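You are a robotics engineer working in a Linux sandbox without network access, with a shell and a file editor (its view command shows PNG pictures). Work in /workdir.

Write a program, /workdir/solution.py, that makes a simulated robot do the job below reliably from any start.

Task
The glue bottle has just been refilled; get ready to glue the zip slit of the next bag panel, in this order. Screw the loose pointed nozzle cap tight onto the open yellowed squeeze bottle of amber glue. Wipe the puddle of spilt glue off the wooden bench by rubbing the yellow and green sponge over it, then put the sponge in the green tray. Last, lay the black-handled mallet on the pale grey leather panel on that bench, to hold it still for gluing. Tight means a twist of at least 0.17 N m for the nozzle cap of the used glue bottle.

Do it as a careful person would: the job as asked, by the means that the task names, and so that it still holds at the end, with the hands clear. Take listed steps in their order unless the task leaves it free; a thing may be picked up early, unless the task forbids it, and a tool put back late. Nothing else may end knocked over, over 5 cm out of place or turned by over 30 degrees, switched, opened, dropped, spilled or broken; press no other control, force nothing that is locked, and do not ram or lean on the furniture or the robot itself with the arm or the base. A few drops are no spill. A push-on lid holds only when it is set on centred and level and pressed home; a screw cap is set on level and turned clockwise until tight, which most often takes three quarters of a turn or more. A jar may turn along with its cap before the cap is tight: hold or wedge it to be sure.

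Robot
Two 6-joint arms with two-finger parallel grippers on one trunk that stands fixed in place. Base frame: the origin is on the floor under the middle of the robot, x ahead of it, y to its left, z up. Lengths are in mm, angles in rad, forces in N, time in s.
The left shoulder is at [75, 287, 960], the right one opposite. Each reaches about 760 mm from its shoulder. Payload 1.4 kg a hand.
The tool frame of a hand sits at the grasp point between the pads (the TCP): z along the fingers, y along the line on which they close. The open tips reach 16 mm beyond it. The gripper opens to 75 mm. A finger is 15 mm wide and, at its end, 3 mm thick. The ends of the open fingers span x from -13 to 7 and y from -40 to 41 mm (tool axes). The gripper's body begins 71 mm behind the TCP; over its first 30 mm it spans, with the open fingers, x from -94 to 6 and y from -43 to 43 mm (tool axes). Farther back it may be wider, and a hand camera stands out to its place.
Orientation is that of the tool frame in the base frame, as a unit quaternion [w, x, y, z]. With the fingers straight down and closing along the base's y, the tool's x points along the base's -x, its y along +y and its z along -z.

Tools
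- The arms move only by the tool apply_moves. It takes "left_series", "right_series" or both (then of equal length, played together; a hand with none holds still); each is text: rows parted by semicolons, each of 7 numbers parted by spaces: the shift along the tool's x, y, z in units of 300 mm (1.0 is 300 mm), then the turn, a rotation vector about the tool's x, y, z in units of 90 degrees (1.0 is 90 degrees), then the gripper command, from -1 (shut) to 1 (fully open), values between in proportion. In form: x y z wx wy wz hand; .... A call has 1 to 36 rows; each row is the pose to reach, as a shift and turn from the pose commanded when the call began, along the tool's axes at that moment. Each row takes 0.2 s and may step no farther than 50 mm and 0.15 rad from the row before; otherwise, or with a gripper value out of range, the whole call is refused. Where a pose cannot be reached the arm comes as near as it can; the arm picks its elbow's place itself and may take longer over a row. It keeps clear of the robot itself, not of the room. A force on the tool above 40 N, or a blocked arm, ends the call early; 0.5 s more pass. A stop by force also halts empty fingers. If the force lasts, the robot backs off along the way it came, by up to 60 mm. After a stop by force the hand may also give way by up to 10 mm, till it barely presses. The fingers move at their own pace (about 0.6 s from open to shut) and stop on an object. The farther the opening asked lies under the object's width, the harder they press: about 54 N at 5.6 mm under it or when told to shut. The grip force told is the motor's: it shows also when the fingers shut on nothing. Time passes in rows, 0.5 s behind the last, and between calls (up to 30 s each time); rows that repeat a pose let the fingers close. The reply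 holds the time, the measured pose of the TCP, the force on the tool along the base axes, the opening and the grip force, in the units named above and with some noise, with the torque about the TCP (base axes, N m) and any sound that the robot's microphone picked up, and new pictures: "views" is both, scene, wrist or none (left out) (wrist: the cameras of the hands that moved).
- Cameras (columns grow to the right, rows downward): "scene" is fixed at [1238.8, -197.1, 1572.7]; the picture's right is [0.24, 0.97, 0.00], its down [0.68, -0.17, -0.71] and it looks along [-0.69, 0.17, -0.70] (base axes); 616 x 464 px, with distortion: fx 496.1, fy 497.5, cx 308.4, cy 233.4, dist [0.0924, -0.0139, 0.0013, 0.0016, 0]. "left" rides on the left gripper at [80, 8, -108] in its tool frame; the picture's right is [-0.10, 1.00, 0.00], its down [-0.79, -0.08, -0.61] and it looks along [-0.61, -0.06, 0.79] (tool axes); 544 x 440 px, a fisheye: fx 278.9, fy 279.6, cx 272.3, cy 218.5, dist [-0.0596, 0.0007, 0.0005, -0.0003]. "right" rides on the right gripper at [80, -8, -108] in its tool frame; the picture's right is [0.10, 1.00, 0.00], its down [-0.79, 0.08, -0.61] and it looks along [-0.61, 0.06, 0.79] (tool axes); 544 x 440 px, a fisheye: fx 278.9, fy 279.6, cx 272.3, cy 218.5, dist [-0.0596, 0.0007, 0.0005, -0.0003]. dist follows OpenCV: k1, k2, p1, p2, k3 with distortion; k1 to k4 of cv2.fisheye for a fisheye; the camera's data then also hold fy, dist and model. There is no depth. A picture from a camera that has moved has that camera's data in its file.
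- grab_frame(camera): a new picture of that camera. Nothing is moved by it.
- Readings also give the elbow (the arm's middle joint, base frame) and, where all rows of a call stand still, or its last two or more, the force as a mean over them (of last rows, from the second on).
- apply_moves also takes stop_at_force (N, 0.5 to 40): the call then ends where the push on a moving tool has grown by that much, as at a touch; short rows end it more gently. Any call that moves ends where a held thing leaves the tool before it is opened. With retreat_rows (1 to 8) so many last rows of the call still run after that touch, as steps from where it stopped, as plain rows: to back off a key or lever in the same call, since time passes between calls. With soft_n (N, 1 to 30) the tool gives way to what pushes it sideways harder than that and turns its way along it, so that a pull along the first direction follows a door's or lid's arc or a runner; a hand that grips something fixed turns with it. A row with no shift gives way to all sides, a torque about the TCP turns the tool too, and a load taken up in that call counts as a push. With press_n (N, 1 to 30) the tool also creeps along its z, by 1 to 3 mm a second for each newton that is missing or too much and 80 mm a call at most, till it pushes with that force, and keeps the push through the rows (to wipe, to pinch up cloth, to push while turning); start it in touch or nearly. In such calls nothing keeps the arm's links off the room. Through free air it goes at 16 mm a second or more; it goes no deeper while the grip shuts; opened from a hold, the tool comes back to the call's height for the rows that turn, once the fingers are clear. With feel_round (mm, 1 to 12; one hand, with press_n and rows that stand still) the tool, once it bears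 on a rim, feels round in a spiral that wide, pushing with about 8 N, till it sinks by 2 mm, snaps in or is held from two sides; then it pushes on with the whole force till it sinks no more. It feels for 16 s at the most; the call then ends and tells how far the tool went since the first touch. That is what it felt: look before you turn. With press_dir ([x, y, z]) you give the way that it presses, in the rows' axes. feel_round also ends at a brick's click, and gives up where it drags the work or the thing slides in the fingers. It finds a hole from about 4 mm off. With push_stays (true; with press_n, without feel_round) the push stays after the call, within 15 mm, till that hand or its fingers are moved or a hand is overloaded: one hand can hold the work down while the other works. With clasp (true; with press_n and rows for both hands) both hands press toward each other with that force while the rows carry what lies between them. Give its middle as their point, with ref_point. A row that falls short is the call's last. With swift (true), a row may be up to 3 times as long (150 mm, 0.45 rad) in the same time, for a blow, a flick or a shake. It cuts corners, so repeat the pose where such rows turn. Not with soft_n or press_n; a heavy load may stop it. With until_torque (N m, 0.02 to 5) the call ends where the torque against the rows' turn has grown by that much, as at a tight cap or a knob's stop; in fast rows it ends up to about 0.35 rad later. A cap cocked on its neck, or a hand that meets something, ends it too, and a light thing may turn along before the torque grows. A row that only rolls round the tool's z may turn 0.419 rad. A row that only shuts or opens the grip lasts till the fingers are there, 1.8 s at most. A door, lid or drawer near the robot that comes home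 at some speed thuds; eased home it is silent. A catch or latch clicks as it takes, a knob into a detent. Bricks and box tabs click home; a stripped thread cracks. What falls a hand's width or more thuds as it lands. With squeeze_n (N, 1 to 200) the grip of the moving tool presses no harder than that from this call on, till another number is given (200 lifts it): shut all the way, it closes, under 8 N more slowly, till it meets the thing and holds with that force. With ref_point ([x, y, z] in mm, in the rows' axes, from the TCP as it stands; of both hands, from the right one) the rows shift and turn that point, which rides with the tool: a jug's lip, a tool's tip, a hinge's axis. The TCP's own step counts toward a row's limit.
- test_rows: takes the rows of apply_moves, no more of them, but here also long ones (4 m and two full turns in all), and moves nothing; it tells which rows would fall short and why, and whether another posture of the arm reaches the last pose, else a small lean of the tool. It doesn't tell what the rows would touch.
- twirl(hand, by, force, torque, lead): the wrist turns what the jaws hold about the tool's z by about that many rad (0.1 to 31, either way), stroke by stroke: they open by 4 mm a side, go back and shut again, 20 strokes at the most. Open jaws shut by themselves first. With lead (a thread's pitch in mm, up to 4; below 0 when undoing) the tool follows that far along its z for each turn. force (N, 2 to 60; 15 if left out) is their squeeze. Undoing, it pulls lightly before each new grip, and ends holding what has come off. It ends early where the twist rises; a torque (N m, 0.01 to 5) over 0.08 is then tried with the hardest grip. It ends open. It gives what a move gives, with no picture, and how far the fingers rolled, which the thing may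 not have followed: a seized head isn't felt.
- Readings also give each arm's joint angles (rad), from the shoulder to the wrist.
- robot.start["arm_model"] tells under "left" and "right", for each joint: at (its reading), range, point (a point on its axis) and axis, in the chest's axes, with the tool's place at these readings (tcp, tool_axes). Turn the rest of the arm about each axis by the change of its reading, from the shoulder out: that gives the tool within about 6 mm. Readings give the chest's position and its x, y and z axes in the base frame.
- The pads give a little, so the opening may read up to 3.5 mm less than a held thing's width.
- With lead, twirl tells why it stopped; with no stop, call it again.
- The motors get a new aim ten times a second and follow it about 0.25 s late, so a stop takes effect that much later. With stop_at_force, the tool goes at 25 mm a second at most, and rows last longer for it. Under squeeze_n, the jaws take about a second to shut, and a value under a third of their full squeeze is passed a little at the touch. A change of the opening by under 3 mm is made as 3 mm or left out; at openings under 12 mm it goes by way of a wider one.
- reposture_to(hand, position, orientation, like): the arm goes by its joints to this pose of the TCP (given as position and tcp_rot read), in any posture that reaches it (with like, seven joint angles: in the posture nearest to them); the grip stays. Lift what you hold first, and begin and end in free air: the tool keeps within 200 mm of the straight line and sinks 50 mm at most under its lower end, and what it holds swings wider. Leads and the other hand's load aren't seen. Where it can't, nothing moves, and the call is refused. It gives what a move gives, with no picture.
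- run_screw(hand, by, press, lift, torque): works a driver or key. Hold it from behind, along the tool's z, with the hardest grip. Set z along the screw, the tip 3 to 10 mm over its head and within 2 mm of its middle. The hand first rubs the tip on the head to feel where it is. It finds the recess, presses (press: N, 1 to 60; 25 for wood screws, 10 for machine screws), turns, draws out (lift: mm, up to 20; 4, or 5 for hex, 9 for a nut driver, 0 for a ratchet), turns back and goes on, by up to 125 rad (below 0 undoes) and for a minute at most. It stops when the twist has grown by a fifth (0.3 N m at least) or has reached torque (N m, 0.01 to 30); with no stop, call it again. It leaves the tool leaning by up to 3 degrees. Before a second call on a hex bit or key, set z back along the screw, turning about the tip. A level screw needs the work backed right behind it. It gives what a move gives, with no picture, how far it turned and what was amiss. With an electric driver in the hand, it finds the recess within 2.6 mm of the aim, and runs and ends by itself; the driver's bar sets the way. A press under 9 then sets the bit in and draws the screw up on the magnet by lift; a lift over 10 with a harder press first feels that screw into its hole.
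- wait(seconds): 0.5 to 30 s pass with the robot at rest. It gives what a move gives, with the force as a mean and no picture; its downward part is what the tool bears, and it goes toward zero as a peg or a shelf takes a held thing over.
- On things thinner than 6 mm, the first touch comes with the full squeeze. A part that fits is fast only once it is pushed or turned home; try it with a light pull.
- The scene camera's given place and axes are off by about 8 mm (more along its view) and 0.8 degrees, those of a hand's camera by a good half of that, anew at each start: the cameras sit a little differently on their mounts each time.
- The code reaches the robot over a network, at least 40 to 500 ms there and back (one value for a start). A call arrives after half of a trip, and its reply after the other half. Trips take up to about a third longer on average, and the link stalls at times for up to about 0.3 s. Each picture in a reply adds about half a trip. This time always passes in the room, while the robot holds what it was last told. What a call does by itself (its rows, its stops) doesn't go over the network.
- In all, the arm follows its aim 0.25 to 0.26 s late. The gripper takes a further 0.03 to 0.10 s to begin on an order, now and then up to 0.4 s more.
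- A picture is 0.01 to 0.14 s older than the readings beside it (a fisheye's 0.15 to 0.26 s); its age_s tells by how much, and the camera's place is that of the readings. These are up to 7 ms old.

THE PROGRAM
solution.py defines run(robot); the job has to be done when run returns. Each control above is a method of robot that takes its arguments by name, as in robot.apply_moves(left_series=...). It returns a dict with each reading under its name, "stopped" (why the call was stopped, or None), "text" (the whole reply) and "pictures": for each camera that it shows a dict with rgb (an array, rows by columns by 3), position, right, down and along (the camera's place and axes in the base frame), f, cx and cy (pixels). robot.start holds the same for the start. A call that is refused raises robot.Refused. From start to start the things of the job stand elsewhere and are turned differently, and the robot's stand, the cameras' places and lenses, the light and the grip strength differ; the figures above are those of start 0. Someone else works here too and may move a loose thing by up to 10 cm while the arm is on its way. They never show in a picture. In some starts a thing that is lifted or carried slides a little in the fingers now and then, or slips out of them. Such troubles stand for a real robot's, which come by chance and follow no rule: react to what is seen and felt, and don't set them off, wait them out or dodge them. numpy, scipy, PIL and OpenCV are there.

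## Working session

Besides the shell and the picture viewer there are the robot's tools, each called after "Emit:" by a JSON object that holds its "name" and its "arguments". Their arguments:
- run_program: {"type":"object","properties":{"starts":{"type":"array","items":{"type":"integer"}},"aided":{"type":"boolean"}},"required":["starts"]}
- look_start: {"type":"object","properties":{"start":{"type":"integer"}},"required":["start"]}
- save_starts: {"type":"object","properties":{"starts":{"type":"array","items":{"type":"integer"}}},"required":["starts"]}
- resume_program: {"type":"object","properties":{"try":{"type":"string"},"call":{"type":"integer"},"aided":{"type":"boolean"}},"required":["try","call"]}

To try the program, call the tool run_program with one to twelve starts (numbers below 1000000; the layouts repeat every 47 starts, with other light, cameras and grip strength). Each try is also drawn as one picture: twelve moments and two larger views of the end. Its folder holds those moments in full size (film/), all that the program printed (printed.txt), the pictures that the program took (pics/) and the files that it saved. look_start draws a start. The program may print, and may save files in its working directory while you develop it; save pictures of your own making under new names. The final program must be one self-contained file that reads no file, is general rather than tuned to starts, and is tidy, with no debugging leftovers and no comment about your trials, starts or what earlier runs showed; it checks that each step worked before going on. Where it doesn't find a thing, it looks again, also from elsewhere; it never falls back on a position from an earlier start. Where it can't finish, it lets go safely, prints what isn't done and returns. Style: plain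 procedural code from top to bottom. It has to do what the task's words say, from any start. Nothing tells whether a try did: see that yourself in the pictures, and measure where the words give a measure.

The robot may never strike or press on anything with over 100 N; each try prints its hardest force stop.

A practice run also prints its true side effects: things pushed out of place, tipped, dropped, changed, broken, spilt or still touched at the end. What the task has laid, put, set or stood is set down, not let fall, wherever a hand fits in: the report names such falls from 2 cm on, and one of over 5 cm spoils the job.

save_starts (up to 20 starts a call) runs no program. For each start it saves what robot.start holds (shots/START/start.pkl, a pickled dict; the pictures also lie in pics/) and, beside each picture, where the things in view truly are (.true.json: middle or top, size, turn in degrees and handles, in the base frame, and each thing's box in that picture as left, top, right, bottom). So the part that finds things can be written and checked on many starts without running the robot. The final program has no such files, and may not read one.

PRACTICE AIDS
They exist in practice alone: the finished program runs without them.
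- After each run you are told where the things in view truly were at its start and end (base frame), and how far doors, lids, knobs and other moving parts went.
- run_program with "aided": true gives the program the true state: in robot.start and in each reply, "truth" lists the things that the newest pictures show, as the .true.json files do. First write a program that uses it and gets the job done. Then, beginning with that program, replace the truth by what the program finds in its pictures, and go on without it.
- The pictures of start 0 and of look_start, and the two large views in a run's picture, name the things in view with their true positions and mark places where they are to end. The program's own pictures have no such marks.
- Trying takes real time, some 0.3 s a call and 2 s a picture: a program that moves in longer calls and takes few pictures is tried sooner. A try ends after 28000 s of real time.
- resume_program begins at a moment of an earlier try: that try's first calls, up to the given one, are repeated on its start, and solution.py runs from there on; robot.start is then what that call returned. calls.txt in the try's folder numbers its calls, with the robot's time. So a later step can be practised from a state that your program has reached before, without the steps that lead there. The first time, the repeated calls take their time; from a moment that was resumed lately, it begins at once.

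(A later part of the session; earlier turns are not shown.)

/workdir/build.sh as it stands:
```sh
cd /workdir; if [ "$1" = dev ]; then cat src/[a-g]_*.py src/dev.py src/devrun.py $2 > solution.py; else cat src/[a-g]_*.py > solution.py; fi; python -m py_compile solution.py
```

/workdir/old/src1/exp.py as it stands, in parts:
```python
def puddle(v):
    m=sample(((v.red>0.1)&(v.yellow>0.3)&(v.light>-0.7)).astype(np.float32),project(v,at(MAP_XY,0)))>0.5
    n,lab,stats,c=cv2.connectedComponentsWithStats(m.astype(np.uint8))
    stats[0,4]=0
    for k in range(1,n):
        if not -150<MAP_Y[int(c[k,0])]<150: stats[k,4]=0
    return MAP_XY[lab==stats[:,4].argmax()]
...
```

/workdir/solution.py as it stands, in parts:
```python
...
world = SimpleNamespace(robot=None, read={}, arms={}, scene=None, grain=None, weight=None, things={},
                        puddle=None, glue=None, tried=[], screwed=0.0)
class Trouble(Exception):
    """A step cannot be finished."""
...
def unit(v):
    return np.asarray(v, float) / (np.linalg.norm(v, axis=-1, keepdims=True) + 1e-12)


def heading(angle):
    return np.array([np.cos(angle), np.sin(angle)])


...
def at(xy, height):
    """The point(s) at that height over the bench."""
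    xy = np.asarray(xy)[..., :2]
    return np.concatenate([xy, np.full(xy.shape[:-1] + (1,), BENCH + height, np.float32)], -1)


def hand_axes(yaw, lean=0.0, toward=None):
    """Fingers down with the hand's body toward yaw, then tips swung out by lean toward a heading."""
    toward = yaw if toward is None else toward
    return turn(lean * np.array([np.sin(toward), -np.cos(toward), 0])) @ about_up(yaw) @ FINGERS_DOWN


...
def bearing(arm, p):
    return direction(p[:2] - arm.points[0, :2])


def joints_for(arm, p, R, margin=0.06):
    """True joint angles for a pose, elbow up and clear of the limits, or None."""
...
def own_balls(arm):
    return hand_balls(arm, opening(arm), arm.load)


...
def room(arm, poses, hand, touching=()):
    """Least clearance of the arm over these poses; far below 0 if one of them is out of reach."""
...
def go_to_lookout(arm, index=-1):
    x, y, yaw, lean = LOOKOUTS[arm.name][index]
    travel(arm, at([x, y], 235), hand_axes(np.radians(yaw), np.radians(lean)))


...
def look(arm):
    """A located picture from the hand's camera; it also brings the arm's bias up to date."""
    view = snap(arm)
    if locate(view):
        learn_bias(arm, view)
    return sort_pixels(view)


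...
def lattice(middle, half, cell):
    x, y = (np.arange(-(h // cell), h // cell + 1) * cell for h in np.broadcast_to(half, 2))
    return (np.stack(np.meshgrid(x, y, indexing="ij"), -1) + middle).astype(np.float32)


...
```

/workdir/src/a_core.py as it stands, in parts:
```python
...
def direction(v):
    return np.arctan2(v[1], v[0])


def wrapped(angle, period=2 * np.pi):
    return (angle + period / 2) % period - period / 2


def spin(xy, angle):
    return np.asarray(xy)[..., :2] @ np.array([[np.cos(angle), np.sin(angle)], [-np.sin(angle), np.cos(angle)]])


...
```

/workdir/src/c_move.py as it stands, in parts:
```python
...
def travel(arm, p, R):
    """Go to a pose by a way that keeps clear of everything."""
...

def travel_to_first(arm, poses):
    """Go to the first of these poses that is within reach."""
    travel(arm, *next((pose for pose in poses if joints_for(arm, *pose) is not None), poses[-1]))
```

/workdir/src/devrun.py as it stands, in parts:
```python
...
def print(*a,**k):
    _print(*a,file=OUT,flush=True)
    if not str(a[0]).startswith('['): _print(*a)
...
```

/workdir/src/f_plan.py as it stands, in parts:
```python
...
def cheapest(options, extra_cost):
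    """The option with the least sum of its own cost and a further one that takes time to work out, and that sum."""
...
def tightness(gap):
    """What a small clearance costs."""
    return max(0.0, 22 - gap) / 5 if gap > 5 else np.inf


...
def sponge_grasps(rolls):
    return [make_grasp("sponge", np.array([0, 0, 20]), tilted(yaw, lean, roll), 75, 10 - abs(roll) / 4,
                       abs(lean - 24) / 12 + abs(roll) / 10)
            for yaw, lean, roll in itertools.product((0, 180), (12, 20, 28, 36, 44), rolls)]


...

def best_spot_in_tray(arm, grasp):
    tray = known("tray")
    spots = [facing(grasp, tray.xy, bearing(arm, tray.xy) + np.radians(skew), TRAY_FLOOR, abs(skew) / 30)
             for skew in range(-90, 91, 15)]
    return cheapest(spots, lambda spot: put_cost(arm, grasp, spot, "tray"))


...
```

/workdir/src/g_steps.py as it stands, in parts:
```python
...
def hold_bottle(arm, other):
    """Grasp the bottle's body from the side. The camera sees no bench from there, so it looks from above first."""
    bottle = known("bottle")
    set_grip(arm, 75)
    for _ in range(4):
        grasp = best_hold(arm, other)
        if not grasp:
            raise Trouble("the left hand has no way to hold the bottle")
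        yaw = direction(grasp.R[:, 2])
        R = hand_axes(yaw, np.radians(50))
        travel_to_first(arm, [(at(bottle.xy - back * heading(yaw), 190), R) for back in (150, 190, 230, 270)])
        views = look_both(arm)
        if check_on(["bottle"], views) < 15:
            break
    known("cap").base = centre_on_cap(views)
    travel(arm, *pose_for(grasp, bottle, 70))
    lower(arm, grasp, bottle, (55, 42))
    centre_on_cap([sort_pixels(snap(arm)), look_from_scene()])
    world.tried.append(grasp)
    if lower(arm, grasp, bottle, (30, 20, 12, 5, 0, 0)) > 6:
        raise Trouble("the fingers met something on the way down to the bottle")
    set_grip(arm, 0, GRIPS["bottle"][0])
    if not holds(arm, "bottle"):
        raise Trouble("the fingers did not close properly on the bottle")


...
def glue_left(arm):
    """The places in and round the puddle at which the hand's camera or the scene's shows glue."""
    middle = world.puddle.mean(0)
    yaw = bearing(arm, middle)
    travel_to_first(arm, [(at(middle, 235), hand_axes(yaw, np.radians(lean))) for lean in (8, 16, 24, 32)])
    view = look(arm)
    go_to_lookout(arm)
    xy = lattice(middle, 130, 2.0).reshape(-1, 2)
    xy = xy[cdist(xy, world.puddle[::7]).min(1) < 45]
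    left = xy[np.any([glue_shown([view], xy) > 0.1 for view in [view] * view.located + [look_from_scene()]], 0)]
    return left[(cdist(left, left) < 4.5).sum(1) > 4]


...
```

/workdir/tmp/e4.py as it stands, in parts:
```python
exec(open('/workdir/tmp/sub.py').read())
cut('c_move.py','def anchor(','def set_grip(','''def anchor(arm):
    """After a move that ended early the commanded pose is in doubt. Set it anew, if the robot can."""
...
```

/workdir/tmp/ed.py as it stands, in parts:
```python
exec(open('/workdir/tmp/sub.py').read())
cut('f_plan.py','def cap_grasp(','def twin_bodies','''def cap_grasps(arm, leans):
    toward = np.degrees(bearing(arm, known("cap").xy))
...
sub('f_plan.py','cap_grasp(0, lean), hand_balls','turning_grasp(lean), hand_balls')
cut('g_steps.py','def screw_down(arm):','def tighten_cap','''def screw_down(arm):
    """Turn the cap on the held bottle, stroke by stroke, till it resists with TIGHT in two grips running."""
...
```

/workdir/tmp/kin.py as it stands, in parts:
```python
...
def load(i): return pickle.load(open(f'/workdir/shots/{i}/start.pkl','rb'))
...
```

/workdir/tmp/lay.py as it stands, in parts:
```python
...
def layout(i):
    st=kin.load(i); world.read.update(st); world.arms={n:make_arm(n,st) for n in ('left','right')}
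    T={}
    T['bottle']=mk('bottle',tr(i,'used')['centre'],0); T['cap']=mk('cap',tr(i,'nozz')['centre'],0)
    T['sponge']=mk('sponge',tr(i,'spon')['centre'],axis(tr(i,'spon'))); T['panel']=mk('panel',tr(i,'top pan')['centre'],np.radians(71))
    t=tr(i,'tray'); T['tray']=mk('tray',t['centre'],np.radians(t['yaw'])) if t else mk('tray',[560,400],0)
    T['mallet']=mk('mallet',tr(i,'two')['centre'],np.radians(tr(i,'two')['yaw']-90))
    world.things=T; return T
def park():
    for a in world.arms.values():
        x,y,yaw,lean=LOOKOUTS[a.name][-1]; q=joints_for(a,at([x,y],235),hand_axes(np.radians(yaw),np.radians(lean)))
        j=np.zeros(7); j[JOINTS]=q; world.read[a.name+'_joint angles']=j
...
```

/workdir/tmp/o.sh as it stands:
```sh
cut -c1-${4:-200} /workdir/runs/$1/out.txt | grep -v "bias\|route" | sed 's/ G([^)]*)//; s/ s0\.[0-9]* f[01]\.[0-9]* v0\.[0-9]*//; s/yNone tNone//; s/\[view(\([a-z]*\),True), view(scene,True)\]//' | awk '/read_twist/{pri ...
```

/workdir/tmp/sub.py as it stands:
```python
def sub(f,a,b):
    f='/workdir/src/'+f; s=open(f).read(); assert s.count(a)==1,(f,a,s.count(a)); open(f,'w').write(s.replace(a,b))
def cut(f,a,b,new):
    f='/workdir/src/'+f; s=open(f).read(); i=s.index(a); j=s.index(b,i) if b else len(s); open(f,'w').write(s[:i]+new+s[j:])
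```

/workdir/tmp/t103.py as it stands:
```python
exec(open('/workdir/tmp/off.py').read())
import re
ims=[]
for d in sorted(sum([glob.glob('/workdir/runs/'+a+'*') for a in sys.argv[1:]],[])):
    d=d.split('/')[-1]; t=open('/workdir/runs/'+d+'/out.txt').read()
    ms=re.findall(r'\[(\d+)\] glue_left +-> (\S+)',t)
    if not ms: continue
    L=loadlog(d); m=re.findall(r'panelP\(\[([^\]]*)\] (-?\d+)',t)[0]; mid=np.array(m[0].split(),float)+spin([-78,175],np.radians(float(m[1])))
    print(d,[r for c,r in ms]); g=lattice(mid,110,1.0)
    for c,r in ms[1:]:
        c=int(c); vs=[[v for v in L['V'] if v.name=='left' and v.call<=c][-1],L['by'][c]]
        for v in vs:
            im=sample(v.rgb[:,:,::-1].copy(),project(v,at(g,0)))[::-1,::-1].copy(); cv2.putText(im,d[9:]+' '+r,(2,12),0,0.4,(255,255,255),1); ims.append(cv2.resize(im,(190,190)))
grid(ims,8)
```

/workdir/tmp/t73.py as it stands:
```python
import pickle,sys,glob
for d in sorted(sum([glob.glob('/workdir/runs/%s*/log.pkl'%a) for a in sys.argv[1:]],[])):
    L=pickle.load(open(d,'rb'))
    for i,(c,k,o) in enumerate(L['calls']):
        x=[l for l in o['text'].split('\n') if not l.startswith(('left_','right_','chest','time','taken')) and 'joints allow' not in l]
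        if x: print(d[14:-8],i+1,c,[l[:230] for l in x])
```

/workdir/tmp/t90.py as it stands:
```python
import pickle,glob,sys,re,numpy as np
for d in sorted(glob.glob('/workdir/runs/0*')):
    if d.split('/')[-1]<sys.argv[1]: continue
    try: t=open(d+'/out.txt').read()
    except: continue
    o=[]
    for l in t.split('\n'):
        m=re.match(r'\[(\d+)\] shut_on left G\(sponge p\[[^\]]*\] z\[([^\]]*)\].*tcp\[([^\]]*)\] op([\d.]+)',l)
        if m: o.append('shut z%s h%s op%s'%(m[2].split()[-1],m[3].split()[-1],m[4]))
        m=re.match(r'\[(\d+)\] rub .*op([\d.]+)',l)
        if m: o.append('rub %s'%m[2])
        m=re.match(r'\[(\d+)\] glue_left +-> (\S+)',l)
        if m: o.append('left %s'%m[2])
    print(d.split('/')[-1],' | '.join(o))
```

```bash
cd /workdir; cat > tmp/e1.py <<'EOF'
exec(open('/workdir/tmp/sub.py').read())
cut('c_move.py','''

def travel_to_first''',None,'')
sub('g_steps.py','''        travel_to_first(arm, [(at(bottle.xy - back * heading(yaw), 190), R) for back in (150, 190, 230, 270)])
''','''        spots = [at(bottle.xy - back * heading(yaw), 190) for back in (150, 190, 230, 270)]
        travel(arm, next((p for p in spots if joints_for(arm, p, R) is not None), spots[-1]), R)
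''')
cut('g_steps.py','''    middle = world.puddle.mean(0)
    yaw = bearing''','''    left = xy[np.any''','''    xy = lattice(world.puddle.mean(0), 130, 2.0).reshape(-1, 2)
    xy = xy[cdist(xy, world.puddle[::7]).min(1) < 45]
    travel(arm, *best_lookout(arm, xy[::23]))
    view = look(arm)
    go_to_lookout(arm)
''')
sub('f_plan.py','''def best_spot_in_tray(''','''def best_lookout(arm, xy):
    """The pose from which the hand's camera shows most of these places on the bench, past the hand and its load."""
    hand, toward = own_balls(arm), bearing(arm, xy.mean(0))
    centres = hand[:, :3] - arm.lens_p
    ahead = np.linalg.norm(centres, axis=1) > hand[:, 3] + 30
    tangents = np.sqrt((centres[ahead] ** 2).sum(1) - (hand[ahead, 3] + 3) ** 2)
    options = []
    for back, skew, lean in itertools.product(range(0, 301, 50), range(-75, 76, 25), (0, 12, 24)):
        p = at(xy.mean(0) - back * heading(toward), 235)
        R = hand_axes(toward + np.radians(skew), np.radians(lean), toward)
        rays = unit((at(xy, 0) - p) @ R - arm.lens_p)
        shown = (rays @ arm.lens_R[:, 2] > 0.72) & (rays @ centres[ahead].T < tangents).all(1)
        options.append(SimpleNamespace(pose=(p, R), cost=20 * (1 - shown.mean()) + back / 120 + abs(skew) / 75))
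    best = cheapest(options, lambda option: tightness(room(arm, [option.pose], hand)))[0]
    if not best:
        raise Trouble(f"the {arm.name} hand finds no place to look from")
    return best.pose


def best_spot_in_tray(''')
EOF
python tmp/e1.py; sh build.sh; python tmp/lint.py; sed -n '/^def glue_left/,/^def wipe_spill/p' solution.py; cat tmp/t102.py; tail -4 src/c_move.py
```

```text
attrs never read set()
def glue_left(arm):
    """The places in and round the puddle at which the hand's camera or the scene's shows glue."""
    xy = lattice(world.puddle.mean(0), 130, 2.0).reshape(-1, 2)
    xy = xy[cdist(xy, world.puddle[::7]).min(1) < 45]
    travel(arm, *best_lookout(arm, xy[::23]))
    view = look(arm)
    go_to_lookout(arm)
    left = xy[np.any([glue_shown([view], xy) > 0.1 for view in [view] * view.located + [look_from_scene()]], 0)]
    return left[(cdist(left, left) < 4.5).sum(1) > 4]


def wipe_spill():
exec(open('/workdir/tmp/lay.py').read())
own=pickle.load(open('/workdir/tmp/pud.pkl','rb'))['035_start314']; ims=[]
for i in eval(sys.argv[1]):
    T=layout(i); T['cap'].xy=T['bottle'].xy; T['cap'].base=106; park(); arm=world.arms['left']; del T['sponge']
    pud=T['panel'].xy+spin(own,T['panel'].yaw); world.puddle=pud; xy=lattice(pud.mean(0),100,2.0).reshape(-1,2)
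    world.glue=xy[(cdist(xy,pud).min(1)<6)&(np.linalg.norm(xy-T['bottle'].xy,axis=1)>37)]
    o=[]; res=[]
    for g in sponge_grasps([0])[:5]:
        t=time.time(); pl,sh=best_wipe(arm,g); o.append('%.3f n%d y%s %.1fs'%(sh,len(pl),'%.0f'%np.degrees(pl[0].yaw+direction(-g.R[:,0])) if pl else '-',time.time()-t)); res.append((40*(1-sh)+g.cost,g,pl))
    print(i,o,flush=True)
    _,g,pl=min(res,key=lambda r:r[0]); im=np.full((380,380,3),255,np.uint8); mid=pud.mean(0)
    px=lambda xy:(190-(np.asarray(xy)-mid)*1.3)[...,::-1].astype(np.int32)
    for p in px(world.glue): cv2.circle(im,tuple(map(int,p)),1,(0,140,255),-1)
    cv2.circle(im,tuple(map(int,px(T['bottle'].xy))),42,(0,0,255),1); cv2.polylines(im,[px(footprint('panel',T['panel'])[[0,1,3,2]])],True,(128,128,128),1)
    for k,p in enumerate(pl):
        cv2.polylines(im,[px(footprint('sponge',p)[[0,1,3,2]])],True,(0,128,0),1); e=stroke_from(arm,g,p) or p
        cv2.arrowedLine(im,tuple(map(int,px(p.xy))),tuple(map(int,px(e.xy))),(255,0,0),1); cv2.putText(im,str(k),tuple(map(int,px(p.xy))),0,0.5,(0,0,0),1)
    cv2.putText(im,'%d lean %.0f'%(i,np.degrees(np.arccos(-g.R[2,2]))),(2,14),0,0.5,(0,0,0),1); ims.append(im)
grid(ims,4)
    for a, b in zip([start] + corners, corners):
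        aims += [q + give(arm, q) for q in joint_line(a, b, 22 if arm.load else 34)]
        aims += aims[-1:] * 2
    go(arm, aims, 48)
```

```bash
cd /workdir; cat > tmp/t106.py <<'EOF'
exec(open('/workdir/tmp/lay.py').read())
own=pickle.load(open('/workdir/tmp/pud.pkl','rb'))['035_start314']; seen=set()
_ch=cheapest
def cheapest(o,f):
    global LAST
    LAST=_ch(o,f); return LAST
for i in range(47):
    T=layout(i); T['cap'].xy=T['bottle'].xy; T['cap'].base=106; park(); arm=world.arms['left']; del T['sponge']
    key=tuple((T['panel'].xy/10).round())
    pud=T['panel'].xy+spin(own,T['panel'].yaw); world.puddle=pud
    xy = lattice(world.puddle.mean(0), 130, 2.0).reshape(-1, 2); xy = xy[cdist(xy, world.puddle[::7]).min(1) < 45]
    o=[]
    for g in [None,sponge_grasps([0])[1],sponge_grasps([0])[8]]:
        arm.load=g; world.read['left_opening']=33 if g else 75; t=time.time()
        p,R=best_lookout(arm,xy[::23]); b=bearing(arm,pud.mean(0))
        o.append('back %.0f skew %.0f lean %.0f c%.1f'%(np.linalg.norm(p[:2]-pud.mean(0)),np.degrees(wrapped(direction(-R[:,0])-b)),np.degrees(np.arccos(-R[2,2])),LAST[1]))
    if key not in seen or LAST[1]>4: print(i,pud.mean(0).round(),' | '.join(o),'%.2fs'%(time.time()-t))
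    seen.add(key)
EOF
python tmp/t106.py
```

```text
0 [510.  -3.] back 101 skew 0 lean 12 c0.8 | back 51 skew 27 lean 24 c2.0 | back 51 skew 53 lean 24 c1.5 0.01s
1 [410.  -3.] back 51 skew 0 lean 12 c0.4 | back 51 skew 0 lean 24 c2.1 | back 51 skew 53 lean 24 c1.6 0.01s
3 [460. -53.] back 101 skew 0 lean 12 c0.8 | back 51 skew 0 lean 24 c2.2 | back 51 skew 53 lean 24 c1.7 0.01s
4 [510. -53.] back 101 skew 0 lean 24 c0.8 | back 51 skew 53 lean 24 c2.2 | back 51 skew 53 lean 24 c1.6 0.01s
5 [460.  -3.] back 101 skew 0 lean 12 c0.8 | back 51 skew 0 lean 24 c2.1 | back 51 skew 53 lean 24 c1.5 0.01s
14 [460.  47.] back 51 skew 0 lean 12 c0.4 | back 51 skew 27 lean 24 c2.0 | back 51 skew 53 lean 24 c1.5 0.01s
16 [410. -53.] back 51 skew -25 lean 12 c0.8 | back 51 skew 0 lean 24 c2.3 | back 51 skew 53 lean 24 c1.7 0.01s
17 [410.  47.] back 51 skew 0 lean 12 c0.4 | back 51 skew 27 lean 24 c2.0 | back 2 skew 51 lean 12 c1.5 0.01s
```

```bash
cd /workdir; python tmp/t85.py 047; python tmp/t90.py 047; python tmp/t73.py 047; sh build.sh dev
```

```text
047_start471 turns 0.51 lean ['-11'] tips 112 110 110 110 113 110
047_start472 turns 1.53 lean ['12'] tips 111 109 109 111 110 110 112 110 113
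047_start473 turns 0.50 lean ['-11'] tips 110 110 110 111 110 112
047_start474 turns 0.52 lean ['-11'] tips 109 110 109 110 109 110 110
047_start475 turns 0.50 lean ['-11'] tips 112 110 109 109 110 110 110 110 110 111 109
047_start476 turns 1.52 lean ['0'] tips 111 110 110 110 108 110 111 110 111 111 109
047_start471 left arr2016 | shut z-0.94 h27.6 op34.7 | rub 32.2 | left arr52 | rub 32.2 | left []
047_start472 left arr1958 | shut z-0.94 h31. op33.3 | rub 31.7 | left []
047_start473 left arr2092 | shut z-0.94 h29.3 op34.8 | rub 33.5 | left arr25 | rub 33.5 | left []
047_start474 
047_start475 left arr2090 | shut z-0.88 h31. op32.8 | rub 31.5 | left arr20 | rub 31.5 | left []
047_start476 left arr1911 | shut z-0.88 h29.4 op34.4 | rub 32.9 | left arr79 | rub 32.9 | left []
```

Emit:
{"name": "run_program", "arguments": {"starts": [521,477,478,479,480,482]}}

```text
start 521: the program ran to its end; ended at 659 s after 373 calls; force stops 0; side effects: none; picture: runs/048_start521/film.png
truly, at the start (base frame, mm): used glue bottle middle [439.0, -208.0, 819.0], turned -43.0 degrees; sponge middle [604.0, 145.0, 776.0]; tray for finished tags top [524.0, 386.0, 763.0], turned 41.0 degrees; two-faced mallet middle [685.0, -332.0, 772.0], turned 138.0 degrees; top panel of the left pile middle [700.0, -36.0, 763.0], its own corners [[661.0, 78.0, 764.0], [599.0, -103.0, 762.0], [724.0, -146.0, 763.0], [786.0, 36.0, 762.0]], 100% lying open; nozzle cap of the used glue bottle middle [490.0, -360.0, 793.0], turned -90.0 degrees
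truly, at the end (base frame, mm): used glue bottle middle [438.0, -211.0, 819.0], turned -44.0 degrees; sponge middle [522.0, 382.0, 780.0]; tray for finished tags top [524.0, 386.0, 763.0], turned 41.0 degrees; two-faced mallet middle [695.0, -2.0, 773.0], turned 160.0 degrees; top panel of the left pile middle [701.0, -36.0, 761.0], its own corners [[661.0, 79.0, 761.0], [600.0, -103.0, 761.0], [726.0, -145.0, 761.0], [786.0, 37.0, 761.0]], 100% lying open; tray for finished tags middle [524.0, 386.0, 772.0], turned 41.0 degrees; nozzle cap of the used glue bottle middle [438.0, -211.0, 898.0], turned -148.0 degrees; glue brush middle [535.0, -776.0, 765.0], turned -87.0 degrees; pencil middle [780.0, 360.0, 764.0], turned -80.0 degrees
the fingers did not close properly on the sponge; trying again
Done: cap tight, spill wiped, sponge in the tray, mallet on the panel.

start 477: the program ran to its end; ended at 531 s after 275 calls; force stops 0; side effects: none; picture: runs/048_start477/film.png
truly, at the start (base frame, mm): used glue bottle middle [378.0, -188.0, 819.0], turned 117.0 degrees; sponge middle [469.0, 206.0, 776.0]; tray for finished tags top [575.0, 391.0, 763.0], turned 71.0 degrees; two-faced mallet middle [671.0, -324.0, 772.0], turned 99.0 degrees; top panel of the left pile middle [650.0, 14.0, 763.0], its own corners [[611.0, 128.0, 764.0], [549.0, -53.0, 762.0], [674.0, -96.0, 763.0], [736.0, 86.0, 762.0]], 100% lying open; nozzle cap of the used glue bottle middle [440.0, -310.0, 793.0], turned -90.0 degrees
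truly, at the end (base frame, mm): used glue bottle middle [376.0, -189.0, 819.0], turned 116.0 degrees; sponge middle [575.0, 390.0, 780.0]; tray for finished tags top [575.0, 391.0, 763.0], turned 71.0 degrees; two-faced mallet middle [642.0, 49.0, 773.0], turned 160.0 degrees; top panel of the left pile middle [651.0, 15.0, 761.0], its own corners [[609.0, 129.0, 761.0], [550.0, -54.0, 761.0], [676.0, -95.0, 761.0], [735.0, 88.0, 761.0]], 100% lying open; nozzle cap of the used glue bottle middle [376.0, -189.0, 898.0], turned -143.0 degrees; tray for finished tags middle [575.0, 391.0, 772.0], turned 71.0 degrees; glue brush middle [485.0, -726.0, 765.0], turned -87.0 degrees; lid of the glue pot middle [510.0, -800.0, 818.0], turned -90.0 degrees; pencil middle [730.0, 410.0, 764.0], turned -80.0 degrees; glue pot middle [510.0, -800.0, 791.0], turned -90.0 degrees
truly, parts that move: drying fan speed dial turns from 0 (shut) to 120 (open) degrees: 0 at the start, 0 to 0 on the way, 0 at the end; drying fan vanes turns from 0 (shut) to 180 (open) degrees: 0 at the start, 0 to 0 on the way, 0 at the end
Done: cap tight, spill wiped, sponge in the tray, mallet on the panel.

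start 478: the program ran to its end; ended at 524 s after 263 calls; force stops 0; side effects: none; picture: runs/048_start478/film.png
truly, at the start (base frame, mm): used glue bottle middle [398.0, -229.0, 819.0], turned 179.0 degrees; sponge middle [388.0, 92.0, 776.0]; tray for finished tags top [489.0, 381.0, 763.0], turned -53.0 degrees; two-faced mallet middle [563.0, -487.0, 772.0], turned -18.0 degrees; top panel of the left pile middle [650.0, -36.0, 763.0], its own corners [[611.0, 78.0, 764.0], [549.0, -103.0, 762.0], [674.0, -146.0, 763.0], [736.0, 36.0, 762.0]], 100% lying open; nozzle cap of the used glue bottle middle [440.0, -360.0, 793.0], turned -90.0 degrees; glue brush middle [485.0, -776.0, 765.0], turned -87.0 degrees; tray for finished tags middle [489.0, 381.0, 772.0], turned -53.0 degrees
truly, at the end (base frame, mm): used glue bottle middle [395.0, -226.0, 819.0], turned 170.0 degrees; sponge middle [487.0, 378.0, 780.0]; tray for finished tags top [489.0, 381.0, 763.0], turned -53.0 degrees; two-faced mallet middle [604.0, -66.0, 773.0], turned -27.0 degrees; top panel of the left pile middle [651.0, -35.0, 761.0], its own corners [[612.0, 80.0, 762.0], [549.0, -102.0, 761.0], [674.0, -145.0, 761.0], [737.0, 36.0, 761.0]], 100% lying open; nozzle cap of the used glue bottle middle [395.0, -226.0, 898.0], turned -153.0 degrees; tray for finished tags middle [489.0, 381.0, 772.0], turned -53.0 degrees; pencil middle [730.0, 360.0, 764.0], turned -80.0 degrees; glue brush middle [485.0, -776.0, 765.0], turned -87.0 degrees
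Done: cap tight, spill wiped, sponge in the tray, mallet on the panel.

start 479: the program ran to its end; ended at 578 s after 327 calls; force stops 0; side effects: none; picture: runs/048_start479/film.png
truly, at the start (base frame, mm): used glue bottle middle [475.0, -159.0, 819.0], turned -161.0 degrees; sponge middle [395.0, 144.0, 776.0]; tray for finished tags top [483.0, 345.0, 763.0], turned 128.0 degrees; two-faced mallet middle [799.0, -340.0, 772.0], turned 43.0 degrees; top panel of the left pile middle [650.0, 14.0, 763.0], its own corners [[611.0, 128.0, 764.0], [549.0, -53.0, 762.0], [674.0, -96.0, 763.0], [736.0, 86.0, 762.0]], 100% lying open; nozzle cap of the used glue bottle middle [440.0, -310.0, 793.0], turned -90.0 degrees; tray for finished tags middle [483.0, 345.0, 772.0], turned 128.0 degrees
truly, at the end (base frame, mm): used glue bottle middle [474.0, -161.0, 819.0], turned -163.0 degrees; sponge middle [481.0, 345.0, 780.0]; tray for finished tags top [483.0, 345.0, 763.0], turned 128.0 degrees; two-faced mallet middle [648.0, 45.0, 773.0], turned 153.0 degrees; top panel of the left pile middle [650.0, 14.0, 761.0], its own corners [[611.0, 128.0, 762.0], [549.0, -53.0, 761.0], [674.0, -96.0, 761.0], [736.0, 86.0, 761.0]], 100% lying open; tray for finished tags middle [483.0, 345.0, 772.0], turned 128.0 degrees; nozzle cap of the used glue bottle middle [474.0, -161.0, 898.0], turned -149.0 degrees; glue brush middle [485.0, -726.0, 765.0], turned -87.0 degrees; lid of the glue pot middle [510.0, -800.0, 818.0], turned -90.0 degrees; pencil middle [730.0, 410.0, 764.0], turned -80.0 degrees; glue pot middle [510.0, -800.0, 791.0], turned -90.0 degrees
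Done: cap tight, spill wiped, sponge in the tray, mallet on the panel.

start 480: the program ran to its end; ended at 585 s after 341 calls; force stops 0; side effects: none; picture: runs/048_start480/film.png
truly, at the start (base frame, mm): used glue bottle middle [549.0, -225.0, 819.0], turned -128.0 degrees; sponge middle [477.0, 214.0, 776.0]; tray for finished tags top [479.0, 400.0, 763.0], turned 84.0 degrees; two-faced mallet middle [828.0, -248.0, 772.0], turned 111.0 degrees; top panel of the left pile middle [700.0, 14.0, 763.0], its own corners [[661.0, 128.0, 764.0], [599.0, -53.0, 762.0], [724.0, -96.0, 763.0], [786.0, 86.0, 762.0]], 100% lying open; nozzle cap of the used glue bottle middle [490.0, -310.0, 793.0], turned -90.0 degrees; tray for finished tags middle [479.0, 400.0, 772.0], turned 84.0 degrees
truly, at the end (base frame, mm): used glue bottle middle [547.0, -229.0, 819.0], turned -132.0 degrees; sponge middle [475.0, 397.0, 780.0]; tray for finished tags top [479.0, 400.0, 763.0], turned 84.0 degrees; two-faced mallet middle [688.0, 50.0, 773.0], turned 160.0 degrees; top panel of the left pile middle [701.0, 14.0, 761.0], its own corners [[661.0, 129.0, 761.0], [599.0, -52.0, 761.0], [725.0, -95.0, 761.0], [787.0, 86.0, 761.0]], 100% lying open; tray for finished tags middle [479.0, 400.0, 772.0], turned 84.0 degrees; nozzle cap of the used glue bottle middle [547.0, -229.0, 898.0], turned -177.0 degrees; glue brush middle [535.0, -726.0, 765.0], turned -87.0 degrees; lid of the glue pot middle [560.0, -800.0, 818.0], turned -90.0 degrees; glue pot middle [560.0, -800.0, 791.0], turned -90.0 degrees
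Done: cap tight, spill wiped, sponge in the tray, mallet on the panel.

start 482: the program ran to its end; ended at 550 s after 284 calls; force stops 0; side effects: none; picture: runs/048_start482/film.png
truly, at the start (base frame, mm): used glue bottle middle [404.0, -259.0, 819.0], turned -19.0 degrees; sponge middle [492.0, 64.0, 776.0]; tray for finished tags top [507.0, 261.0, 763.0], turned 61.0 degrees; two-faced mallet middle [717.0, -301.0, 772.0], turned 127.0 degrees; top panel of the left pile middle [650.0, -36.0, 763.0], its own corners [[611.0, 78.0, 764.0], [549.0, -103.0, 762.0], [674.0, -146.0, 763.0], [736.0, 36.0, 762.0]], 100% lying open; nozzle cap of the used glue bottle middle [440.0, -360.0, 793.0], turned -90.0 degrees; tray for finished tags middle [507.0, 261.0, 772.0], turned 61.0 degrees
truly, at the end (base frame, mm): used glue bottle middle [407.0, -265.0, 819.0], turned -34.0 degrees; sponge middle [507.0, 262.0, 780.0]; tray for finished tags top [507.0, 261.0, 763.0], turned 61.0 degrees; two-faced mallet middle [639.0, -15.0, 773.0], turned 160.0 degrees; top panel of the left pile middle [651.0, -36.0, 761.0], its own corners [[611.0, 79.0, 761.0], [549.0, -103.0, 761.0], [675.0, -145.0, 761.0], [736.0, 37.0, 761.0]], 100% lying open; nozzle cap of the used glue bottle middle [407.0, -265.0, 898.0], turned -167.0 degrees; tray for finished tags middle [507.0, 261.0, 772.0], turned 61.0 degrees; glue brush middle [485.0, -776.0, 765.0], turned -87.0 degrees; pencil middle [730.0, 360.0, 764.0], turned -80.0 degrees
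Done: cap tight, spill wiped, sponge in the tray, mallet on the panel.
```

```bash
cd /workdir; python tmp/t85.py 048; python tmp/t90.py 048; python tmp/t73.py 048; python tmp/t103.py 048; sh tmp/o.sh 048_start521 | sed -n '/usable/,/rub  ->/p' | cut -c1-200 | head -50; sh tmp/o.sh 048_start482 | sed -n '/cap_stroke/,/glue_left/p' | cut -c1-300
```

```text
048_start477 turns 0.47 lean ['-11'] tips 111 111 113 110 109 111
048_start478 turns 0.52 lean ['0'] tips 111 110 110 110 111 110
048_start479 turns 0.51 lean ['0'] tips 110 113 110 112 110 110 109 110 111
048_start480 turns 1.51 lean ['12'] tips 110 110 111 109 109 109 110 109
048_start482 turns 0.54 lean ['-11'] tips 110 112 110 111 111 112 111
048_start521 turns 0.52 lean ['-11'] tips 111 110 110 110 111 109 109 112
048_start477 left arr1999 | shut z-0.94 h29.4 op34.0 | rub 32.5 | left arr137 | rub 32.5 | left []
048_start478 left arr1973 | shut z-0.94 h31.1 op33.3 | rub 31.9 | left []
048_start479 left arr2017 | shut z-0.94 h26.4 op36.0 | rub 34.3 | left arr47 | rub 34.3 | left []
048_start480 left arr1964 | shut z-0.94 h27. op35.1 | rub 33.6 | left arr142 | rub 33.6 | left []
048_start482 left arr1916 | shut z-0.94 h30.8 op33.3 | rub 31.9 | left arr42 | rub 31.9 | left []
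048_start521 left arr2135 | shut z-0.92 h40.3 op26.4 | left arr2125 | shut z-0.86 h34.9 op29.8 | shut z-0.88 h30.2 op32.9 | rub 31.6 | left arr198 | rub 31.6 | left []
048_start480 137 apply_moves ['right hand out of reach, approached as far as the arm can: row 2 (row 2: the arm would meet the other arm; short by 4.0 mm and 0.017 rad)']
048_start477 ['arr1999', 'arr137', '[]']
048_start478 ['arr1973', '[]']
048_start479 ['arr2017', 'arr47', '[]']
048_start480 ['arr1964', 'arr142', '[]']
048_start482 ['arr1916', 'arr42', '[]']
048_start521 ['arr2135', 'arr2125', 'arr198', '[]']
[163] usable  -> [G(sponge p[-7.  0. 27.] z[ 0.47  0.   -0.88] c2.1),, G(sponge p[-6.  0. 27.] z[ 0.34  0.   -0.94] c2.1), G(sponge p[10. -0. 26.] z[
[163] best_slide  -> [G(sponge p[-8.  3. 32.] z[ 0.34 -0.2  -0.92] c1.5), [P([598.  160.6] 75 b0), P([558.  160.6] 55 b0)]]  
[167] check_on [sponge]  -> 0.00 spo=0.92 bot=0.21/0.79 tra=0.59 pan=0.91 mal=0.66/0.79 | spo:0.90/1.00 now P([598.  160.6] 75 b0) true  
[169] lower left P([598.  160.6] 75 b0) [55, 42] -> 35.49 tcp[583.5 147.3  67.3] op75.0 F[2.6, -1.8, 0.7]  
[171] check_on [sponge]  -> 0.00 spo=0.90 bot=0.21/0.69 tra=0.54 pan=0.91 mal=0.66/0.79 | spo:0.87/1.00 now P([598.  160.6] 75 b0) true  
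[177] lower left P([598.  160.6] 75 b0) [30, 20, 10, 0] -> -0.10 tcp[593.6 153.5  31.7] op75.0 F[2.1, -0.8, -1.6]  
[178] shut_on left -> None tcp[598.1 152.9  40.3] op26.4 F[4.8, -2.4, 1.0]  
[181] let_go left P([554.1 160.5] 56 b0) -> None tcp[549.6 157.2  39.8] op75.0 F[1.9, -0.4, 0.0] 
[184] check_on [sponge]  -> 58.65 spo!-0.01 bot=0.21/0.79 tra=0.55 pan=0.92 mal=0.65/0.79 | spo:0.90/1.00 now P([593.5 141.1] 70 b0) true  
[184] best_slide  -> [G(sponge p[-8.  3. 32.] z[ 0.34 -0.2  -0.92] c1.5), [P([593.5 141.1] 70 b0), P([553.5 141.1] 50 b0)]]  
[188] check_on [sponge]  -> 0.00 spo=0.93 bot=0.21/0.79 tra=0.55 pan=0.91 mal=0.66/0.79 | spo:0.91/1.00 now P([593.5 141.1] 70 b0) true  
[190] lower left P([593.5 141.1] 70 b0) [55, 42] -> 40.67 tcp[581.3 129.4  72.5] op75.0 F[3.4, -2.9, 1.8]  
[192] check_on [sponge]  -> 0.00 spo=0.89 bot=0.21/0.79 tra=0.54 pan=0.91 mal=0.65/0.79 | spo:0.90/1.00 now P([593.5 141.1] 70 b0) true  
[198] lower left P([593.5 141.1] 70 b0) [30, 20, 10, 0] -> 4.33 tcp[590.3 133.5  36.2] op75.0 F[-7.5, 2.7, 1.0]  
[200] let_go left P([593.5 141.1] 70 b0) -> None tcp[590.4 133.6  38.5] op75.0 F[-2.3, 1.6, 1.3] 
the fingers did not close properly on the sponge; trying again
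[219] cap_on_bottle  -> True None 
[219] take_stock  -> None bottleP([ 442.5 -198.9] 0 b0) true 
 trayP([509.7 397.9] 42 b0) true 
 panelP([691.3 -15.2] 72 b0) true 
 malletP([ 691.2 -313.2] 51 b0) true 
 spongeP([597.6 140.2] 68 b0) true 
 capP([ 442.5 -198.9] 0 b106) true 
arr2135 5.0s
[223] glue_left  -> arr2125  
[223] best_wipe  -> [[P([464.6 -35.7] -37 b0), P([492.  -0.] -37 b0)], 0.53]  1.6s
[223] best_wipe  -> [[P([500.4 -63.1] -37 b0), P([467.7 -31.8] -37 b0), P([525.6 -38.4] -37 b0), P([507.9 -12.2] -37 b0)], 0.95]  
[223] best_wipe  -> [[P([500.4 -63.1] -37 b0), P([467.7 -31.8] -37 b0), P([533.6 -44.4] -37 b0), P([507.9 -12.2] -37 b0)], 0.96]  
[223] best_wipe  -> [[P([500.4 -63.1] -37 b0), P([467.7 -31.8] -37 b0), P([533.6 -44.4] -37 b0), P([507.9 -12.2] -37 b0)], 0.96]  
[223] best_wipe  -> [[P([500.4 -63.1] -37 b0), P([467.7 -31.8] -37 b0), P([533.6 -44.4] -37 b0), P([507.9 -12.2] -37 b0)], 0.96]  
[223] usable  -> [G(sponge p[-7.  0. 27.] z[ 0.47  0.   -0.88] c2.1),, G(sponge p[-6.  0. 27.] z[ 0.34  0.   -0.94] c2.1), G(sponge p[10. -0. 26.] z[
[223] best_slide  -> [G(sponge p[-10.   3.  32.] z[ 0.47 -0.18 -0.86] c1.5), [P([597.6 140.2] 68 b0), P([557.6 140.2] 48 b0)]]  
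[227] check_on [sponge]  -> 0.00 spo=0.92 bot=0.21/0.79 tra=0.56 pan=0.91 mal=0.65/0.79 | spo:0.92/1.00 now P([597.6 140.2] 68 b0) true  
[229] lower left P([597.6 140.2] 68 b0) [55, 42] -> 39.56 tcp[582.  123.8  71.4] op75.0 F[1.2, -1.9, 1.7]  
[231] check_on [sponge]  -> 0.00 spo=0.89 bot!0.23/0.52 tra=0.57 pan=0.91 mal=0.65/0.79 | spo:0.90/1.00 bot:- now P([597.6 140.2] 68 b0) true  
[237] lower left P([597.6 140.2] 68 b0) [30, 20, 10, 0] -> 0.09 tcp[592.6 132.   31.9] op75.0 F[-0.5, 0.4, -1.2]  
[238] shut_on left -> None tcp[592.8 132.6  34.9] op29.8 F[6.7, -2.2, 1.3]  
[241] let_go left P([558.7 139.3] 49 b0) -> None tcp[540.7 136.8  29.5] op75.0 F[2.2, -0.5, -1.2] 
[244] check_on [sponge]  -> 5.74 spo=0.78 bot=0.21/0.79 tra=0.54 pan=0.92 mal=0.65/0.80 | spo:0.88/1.00 now P([556.6 142.9] 47 b0) true  
[248] check_on [sponge]  -> 0.00 spo=0.92 bot=0.22/0.79 tra=0.55 pan=0.92 mal=0.65/0.79 | spo:0.90/1.00 now P([556.6 142.9] 47 b0) true  
[250] lower left P([556.6 142.9] 47 b0) [55, 42] -> 37.89 tcp[543.7 131.2  65.3] op75.0 F[-5.4, 3.6, 0.3]  
[252] check_on [sponge]  -> 0.00 spo=0.89 bot=0.21/0.79 tra=0.56 pan=0.92 mal=0.65/0.79 | spo:0.88/1.00 now P([556.6 142.9] 47 b0) true  
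[258] lower left P([556.6 142.9] 47 b0) [30, 20, 10, 0] -> 0.15 tcp[552.  136.2  27.6] op75.0 F[-5.1, 3.4, -0.1]  
[259] shut_on left -> None tcp[552.8 136.5  30.2] op32.9 F[1.3, -0.3, 1.3]  
[260] check_hold left -> None tcp[537.  120.4  94.9] op31.6 F[3.1, -0.9, -1.1] 
[260] best_wipe  -> [[P([500.4 -63.1] -37 b0), P([467.7 -31.8] -37 b0), P([533.6 -44.4] -37 b0), P([507.9 -12.2] -37 b0)], 0.96]  
[261] check_hold left -> None tcp[475.5 -40.5  91.7] op31.6 F[2.0, -1.5, -0.5] 
[263] check_on []  -> 0.00 bot=0.33/0.71 tra=0.66 pan=0.92 mal=0.61/0.75 |  
[268] lower left P([500.4 -63.1] -37 b0) [45, 30, 18, 8, 0] -> 0.37 tcp[494.9 -57.6  30.6] op31.6 F[-1.5, 0.9, 2.1]  
[273] check_hold left -> None tcp[444.2  -9.7  92.1] op31.6 F[1.3, -0.5, -1.2] 
[12] cap_stroke  -> [14, 1.86, 3.67]  
[16] check_on [cap]  -> 0.32 cap=0.87/0.76 bot=0.33/0.68 tra=0.60 pan=0.90 spo=0.91 mal=0.61/0.80 | cap:0.87/0.76 now P([ 430.7 -362.6] 0 b0) true
[18] lower right P([ 430.7 -362.6] 0 b0) [55, 42] -> 41.67 tcp[ 423.3 -361.9   60.9] op46.1 F[0.5, 0.7, 1.6]  
[20] check_on [cap]  -> 0.12 cap=0.85/0.76 bot=0.34/0.71 tra=0.60 pan=0.90 spo=0.91 mal=0.61/0.81 | cap:0.85/0.76 now P([ 430.8 -362.6] 0 b0) true
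[26] lower right P([ 430.8 -362.6] 0 b0) [30, 20, 10, 0] -> -0.18 tcp[ 425.2 -360.5   19. ] op46.1 F[4.5, -1.2, -0.2]  
[27] shut_on right -> None tcp[ 424.4 -361.    18.5] op30.2 F[-2.3, 0.9, 2.2]  
[28] cap_in_hand  -> [-1.6  0.2 19.4] None 
[29] cap_stroke  -> [14, 1.86, 3.67]  
[30] check_hold right -> None tcp[ 397.9 -269.3  159.5] op30.2 F[-3.4, -0.1, -0.4] 
[32] check_on [bottle]  -> 0.62 bot=0.28/0.77 tra=0.58 pan=0.91 spo=0.84 mal=0.63/0.80 | bot:0.36/0.77 now P([ 396.3 -262.1] 0 b0) true  
[32] cap_stroke  -> [14, 1.86, 3.67]  
[34] lower right P([ 396.3 -262.1] 116 b106) [30, 26] -> 25.88 tcp[ 398.5 -268.5  150.3] op30.2 F[1.7, 0.3, -0.7]  
[35] check_hold right -> None tcp[ 398.5 -267.5  150.2] op30.2 F[1.7, 0.3, -0.7] 
[35] cap_in_hand  -> [-1.7  0.2 19.4] None 
[35] cap_stroke  -> [14, 1.86, 3.67]  
[35] cap_stroke  -> [14, 1.86, 3.67]  
[42] lower right P([ 396.3 -262.1] 116 b106) [22, 18, 15, 2] -> 4.54 tcp[ 398.  -267.2  129. ] op30.2 F[2.9, 0.0, 0.5]  
[42] find_neck  -> 4.54  
[43] check_hold right -> None tcp[ 398.  -267.2  129. ] op30.2 F[2.9, 0.0, 0.5] 
[43] cap_in_hand  -> [-1.4  0.3 19.4] None 
[47] let_go right P([ 396.3 -262.1] 0 b106) -> None tcp[ 393.9 -255.8  127.1] op46.1 F[-0.6, 0.6, -1.9] 
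[50] best_hold  ->  
[53] check_on [bottle]  -> 2.37 bot=0.39/0.71 tra=0.60 pan=0.91 spo=0.91 mal=0.57/0.75 | bot:0.39/0.71 now P([ 397.8 -264. ] 0 b0) true  
[53] cap_on_bottle  -> True P([ 397.8 -264. ] 0 b106) 
[53] centre_on_cap  -> 107.75 P([ 397.2 -263.2] 0 b106) 
[56] lower left P([ 397.2 -263.2] 0 b0) [55, 42] -> 42.64 tcp[ 380.1 -230.8  125.8] op75.1 F[-2.3, 3.6, 2.7]  
[58] cap_on_bottle  -> True P([ 397.2 -263.2] 0 b108) 
[58] centre_on_cap  -> 109.25 P([ 400. -262.] 0 b108) 
[64] lower left P([ 400. -262.] 0 b0) [30, 20, 12, 0] -> -0.37 tcp[ 392.7 -249.1   82.7] op75.1 F[-3.6, 2.5, 2.6]  
[65] hold_bottle left right -> None tcp[ 393.  -249.8   83.6] op59.2 F[-2.8, 3.2, 2.4] 2.1s
[65] cap_stroke  -> [-11, -0.37, 1.18]  
[75] lower right P([ 398.5 -263. ] -21 b106) [34, 24, 14, 0] -> -2.22 tcp[ 397.6 -263.5  126.9] op46.1 F[4.3, 0.1, -0.1]  
0.07 0.04 0.06 0.06 0.07 0.09 0.05 0.08 0.10 0.06 0.05 0.09 0.05 0.10 0.09 0.07 0.12 0.01 0.10 0.12 0.08 0.08 0.07 0.04 0.15 0.16 0.26 0.29 0.35 0.28 0.31 0.39 0.31 0.34 0.37 [149] shift_off_puddle left -> None tcp[ 392.4 -251.5   83.2] op56.5 F[1.0, -0.7, 1.1]P([ 400. -262.] 0 b0) gap 122 
[154] cap_on_bottle  -> True P([ 399.6 -268.6] 0 b108) 
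[158] glue_left  -> arr1916  
```

View /workdir/tmp/m.png

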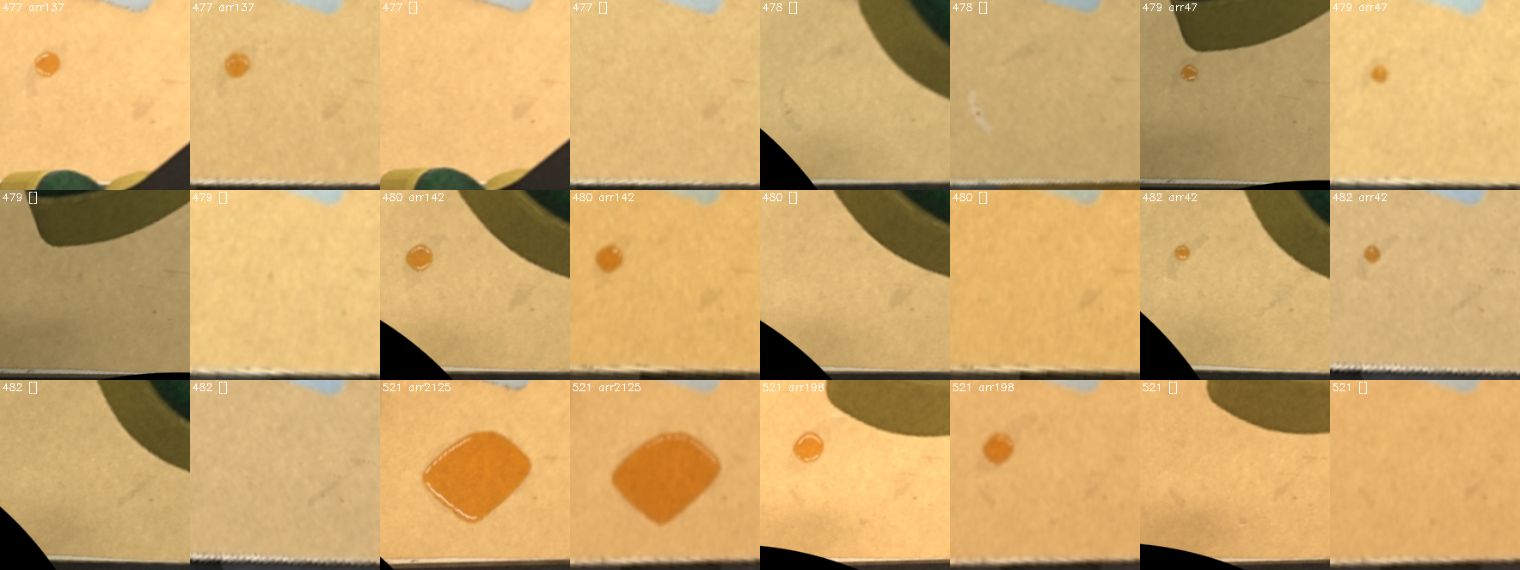

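```bash
cd /workdir; cat tmp/v.py; python - <<'EOF'
import pickle,numpy as np
L=pickle.load(open('/workdir/runs/048_start521/log.pkl','rb'))
for i in list(range(175,184))+list(range(196,202))+list(range(235,243)):
    n,k,o=L['calls'][i]
    if n!='grab_frame': print(i+1,n,o['left_position'],o['left_opening'],o['left_gripper_force'],o['left_wrist_force'],k.get('squeeze_n'))
print([v['call'] for v in L['views'] if 160<v['call']<260])
EOF
```

```text
exec(open('/workdir/tmp/off.py').read())
L=loadlog(sys.argv[1]); ims=[]
for c in sys.argv[2:]:
    v=L['by'][int(c)]; im=cv2.resize(v.rgb[:,:,::-1],(544,440)); cv2.putText(im,f'{v.name} {v.call}',(4,14),0,0.5,(0,0,255),1); ims.append(im)
grid(ims,min(3,len(ims)))
176 apply_moves [600.5, 135.2, 794.5] 75.0 0.0 [1.0, -1.0, -1.3] None
177 apply_moves [601.9, 134.7, 796.6] 75.0 0.0 [2.1, -0.8, -1.6] None
178 apply_moves [606.2, 134.0, 805.4] 26.4 8.7 [4.8, -2.4, 1.0] 15
179 apply_moves [561.2, 139.6, 805.9] 13.0 8.8 [-0.5, -0.8, 2.3] None
180 apply_moves [556.9, 138.0, 803.6] 8.4 15.2 [-4.4, 2.4, 2.3] None
181 apply_moves [559.3, 138.8, 805.4] 75.0 0.0 [1.9, -0.4, 0.0] 200
182 apply_moves [541.4, 130.5, 874.3] 75.0 0.1 [3.8, -1.3, -1.5] None
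197 apply_moves [593.7, 116.6, 793.4] 75.0 0.1 [0.2, 0.3, 0.8] None
198 apply_moves [597.6, 114.4, 801.3] 75.0 0.1 [-7.5, 2.7, 1.0] None
199 apply_moves [596.8, 115.6, 803.2] 18.9 8.9 [-5.8, 2.4, 2.6] 15
200 apply_moves [597.8, 114.5, 803.6] 75.0 0.0 [-2.3, 1.6, 1.3] 200
201 apply_moves [597.8, 114.6, 803.5] 75.0 0.0 [-2.3, 0.7, 1.9] 200
202 apply_moves [597.7, 114.6, 803.4] 75.0 0.0 [-1.6, 0.9, 1.6] None
236 apply_moves [599.2, 113.3, 796.3] 75.0 0.1 [-2.1, 1.4, 0.8] None
237 apply_moves [599.9, 112.2, 796.3] 75.0 0.0 [-0.5, 0.4, -1.2] None
238 apply_moves [600.1, 112.8, 799.3] 29.8 9.3 [6.7, -2.2, 1.3] 15
239 apply_moves [562.2, 115.7, 800.2] 29.8 8.8 [7.5, -3.2, -0.5] None
240 apply_moves [559.3, 115.0, 799.8] 29.8 9.3 [2.3, -0.1, 1.2] None
241 apply_moves [550.0, 117.3, 794.9] 75.0 0.1 [2.2, -0.5, -1.2] 200
242 apply_moves [526.1, 107.0, 862.0] 75.0 0.0 [3.3, -1.8, -1.6] None
[161, 163, 166, 167, 170, 171, 183, 184, 187, 188, 191, 192, 208, 210, 212, 214, 216, 218, 219, 221, 223, 226, 227, 230, 231, 243, 244, 247, 248, 251, 252]
```

```bash
cd /workdir; python tmp/v.py 048_start521 170 183 191 230 243 251
```

```text
(no output)
```

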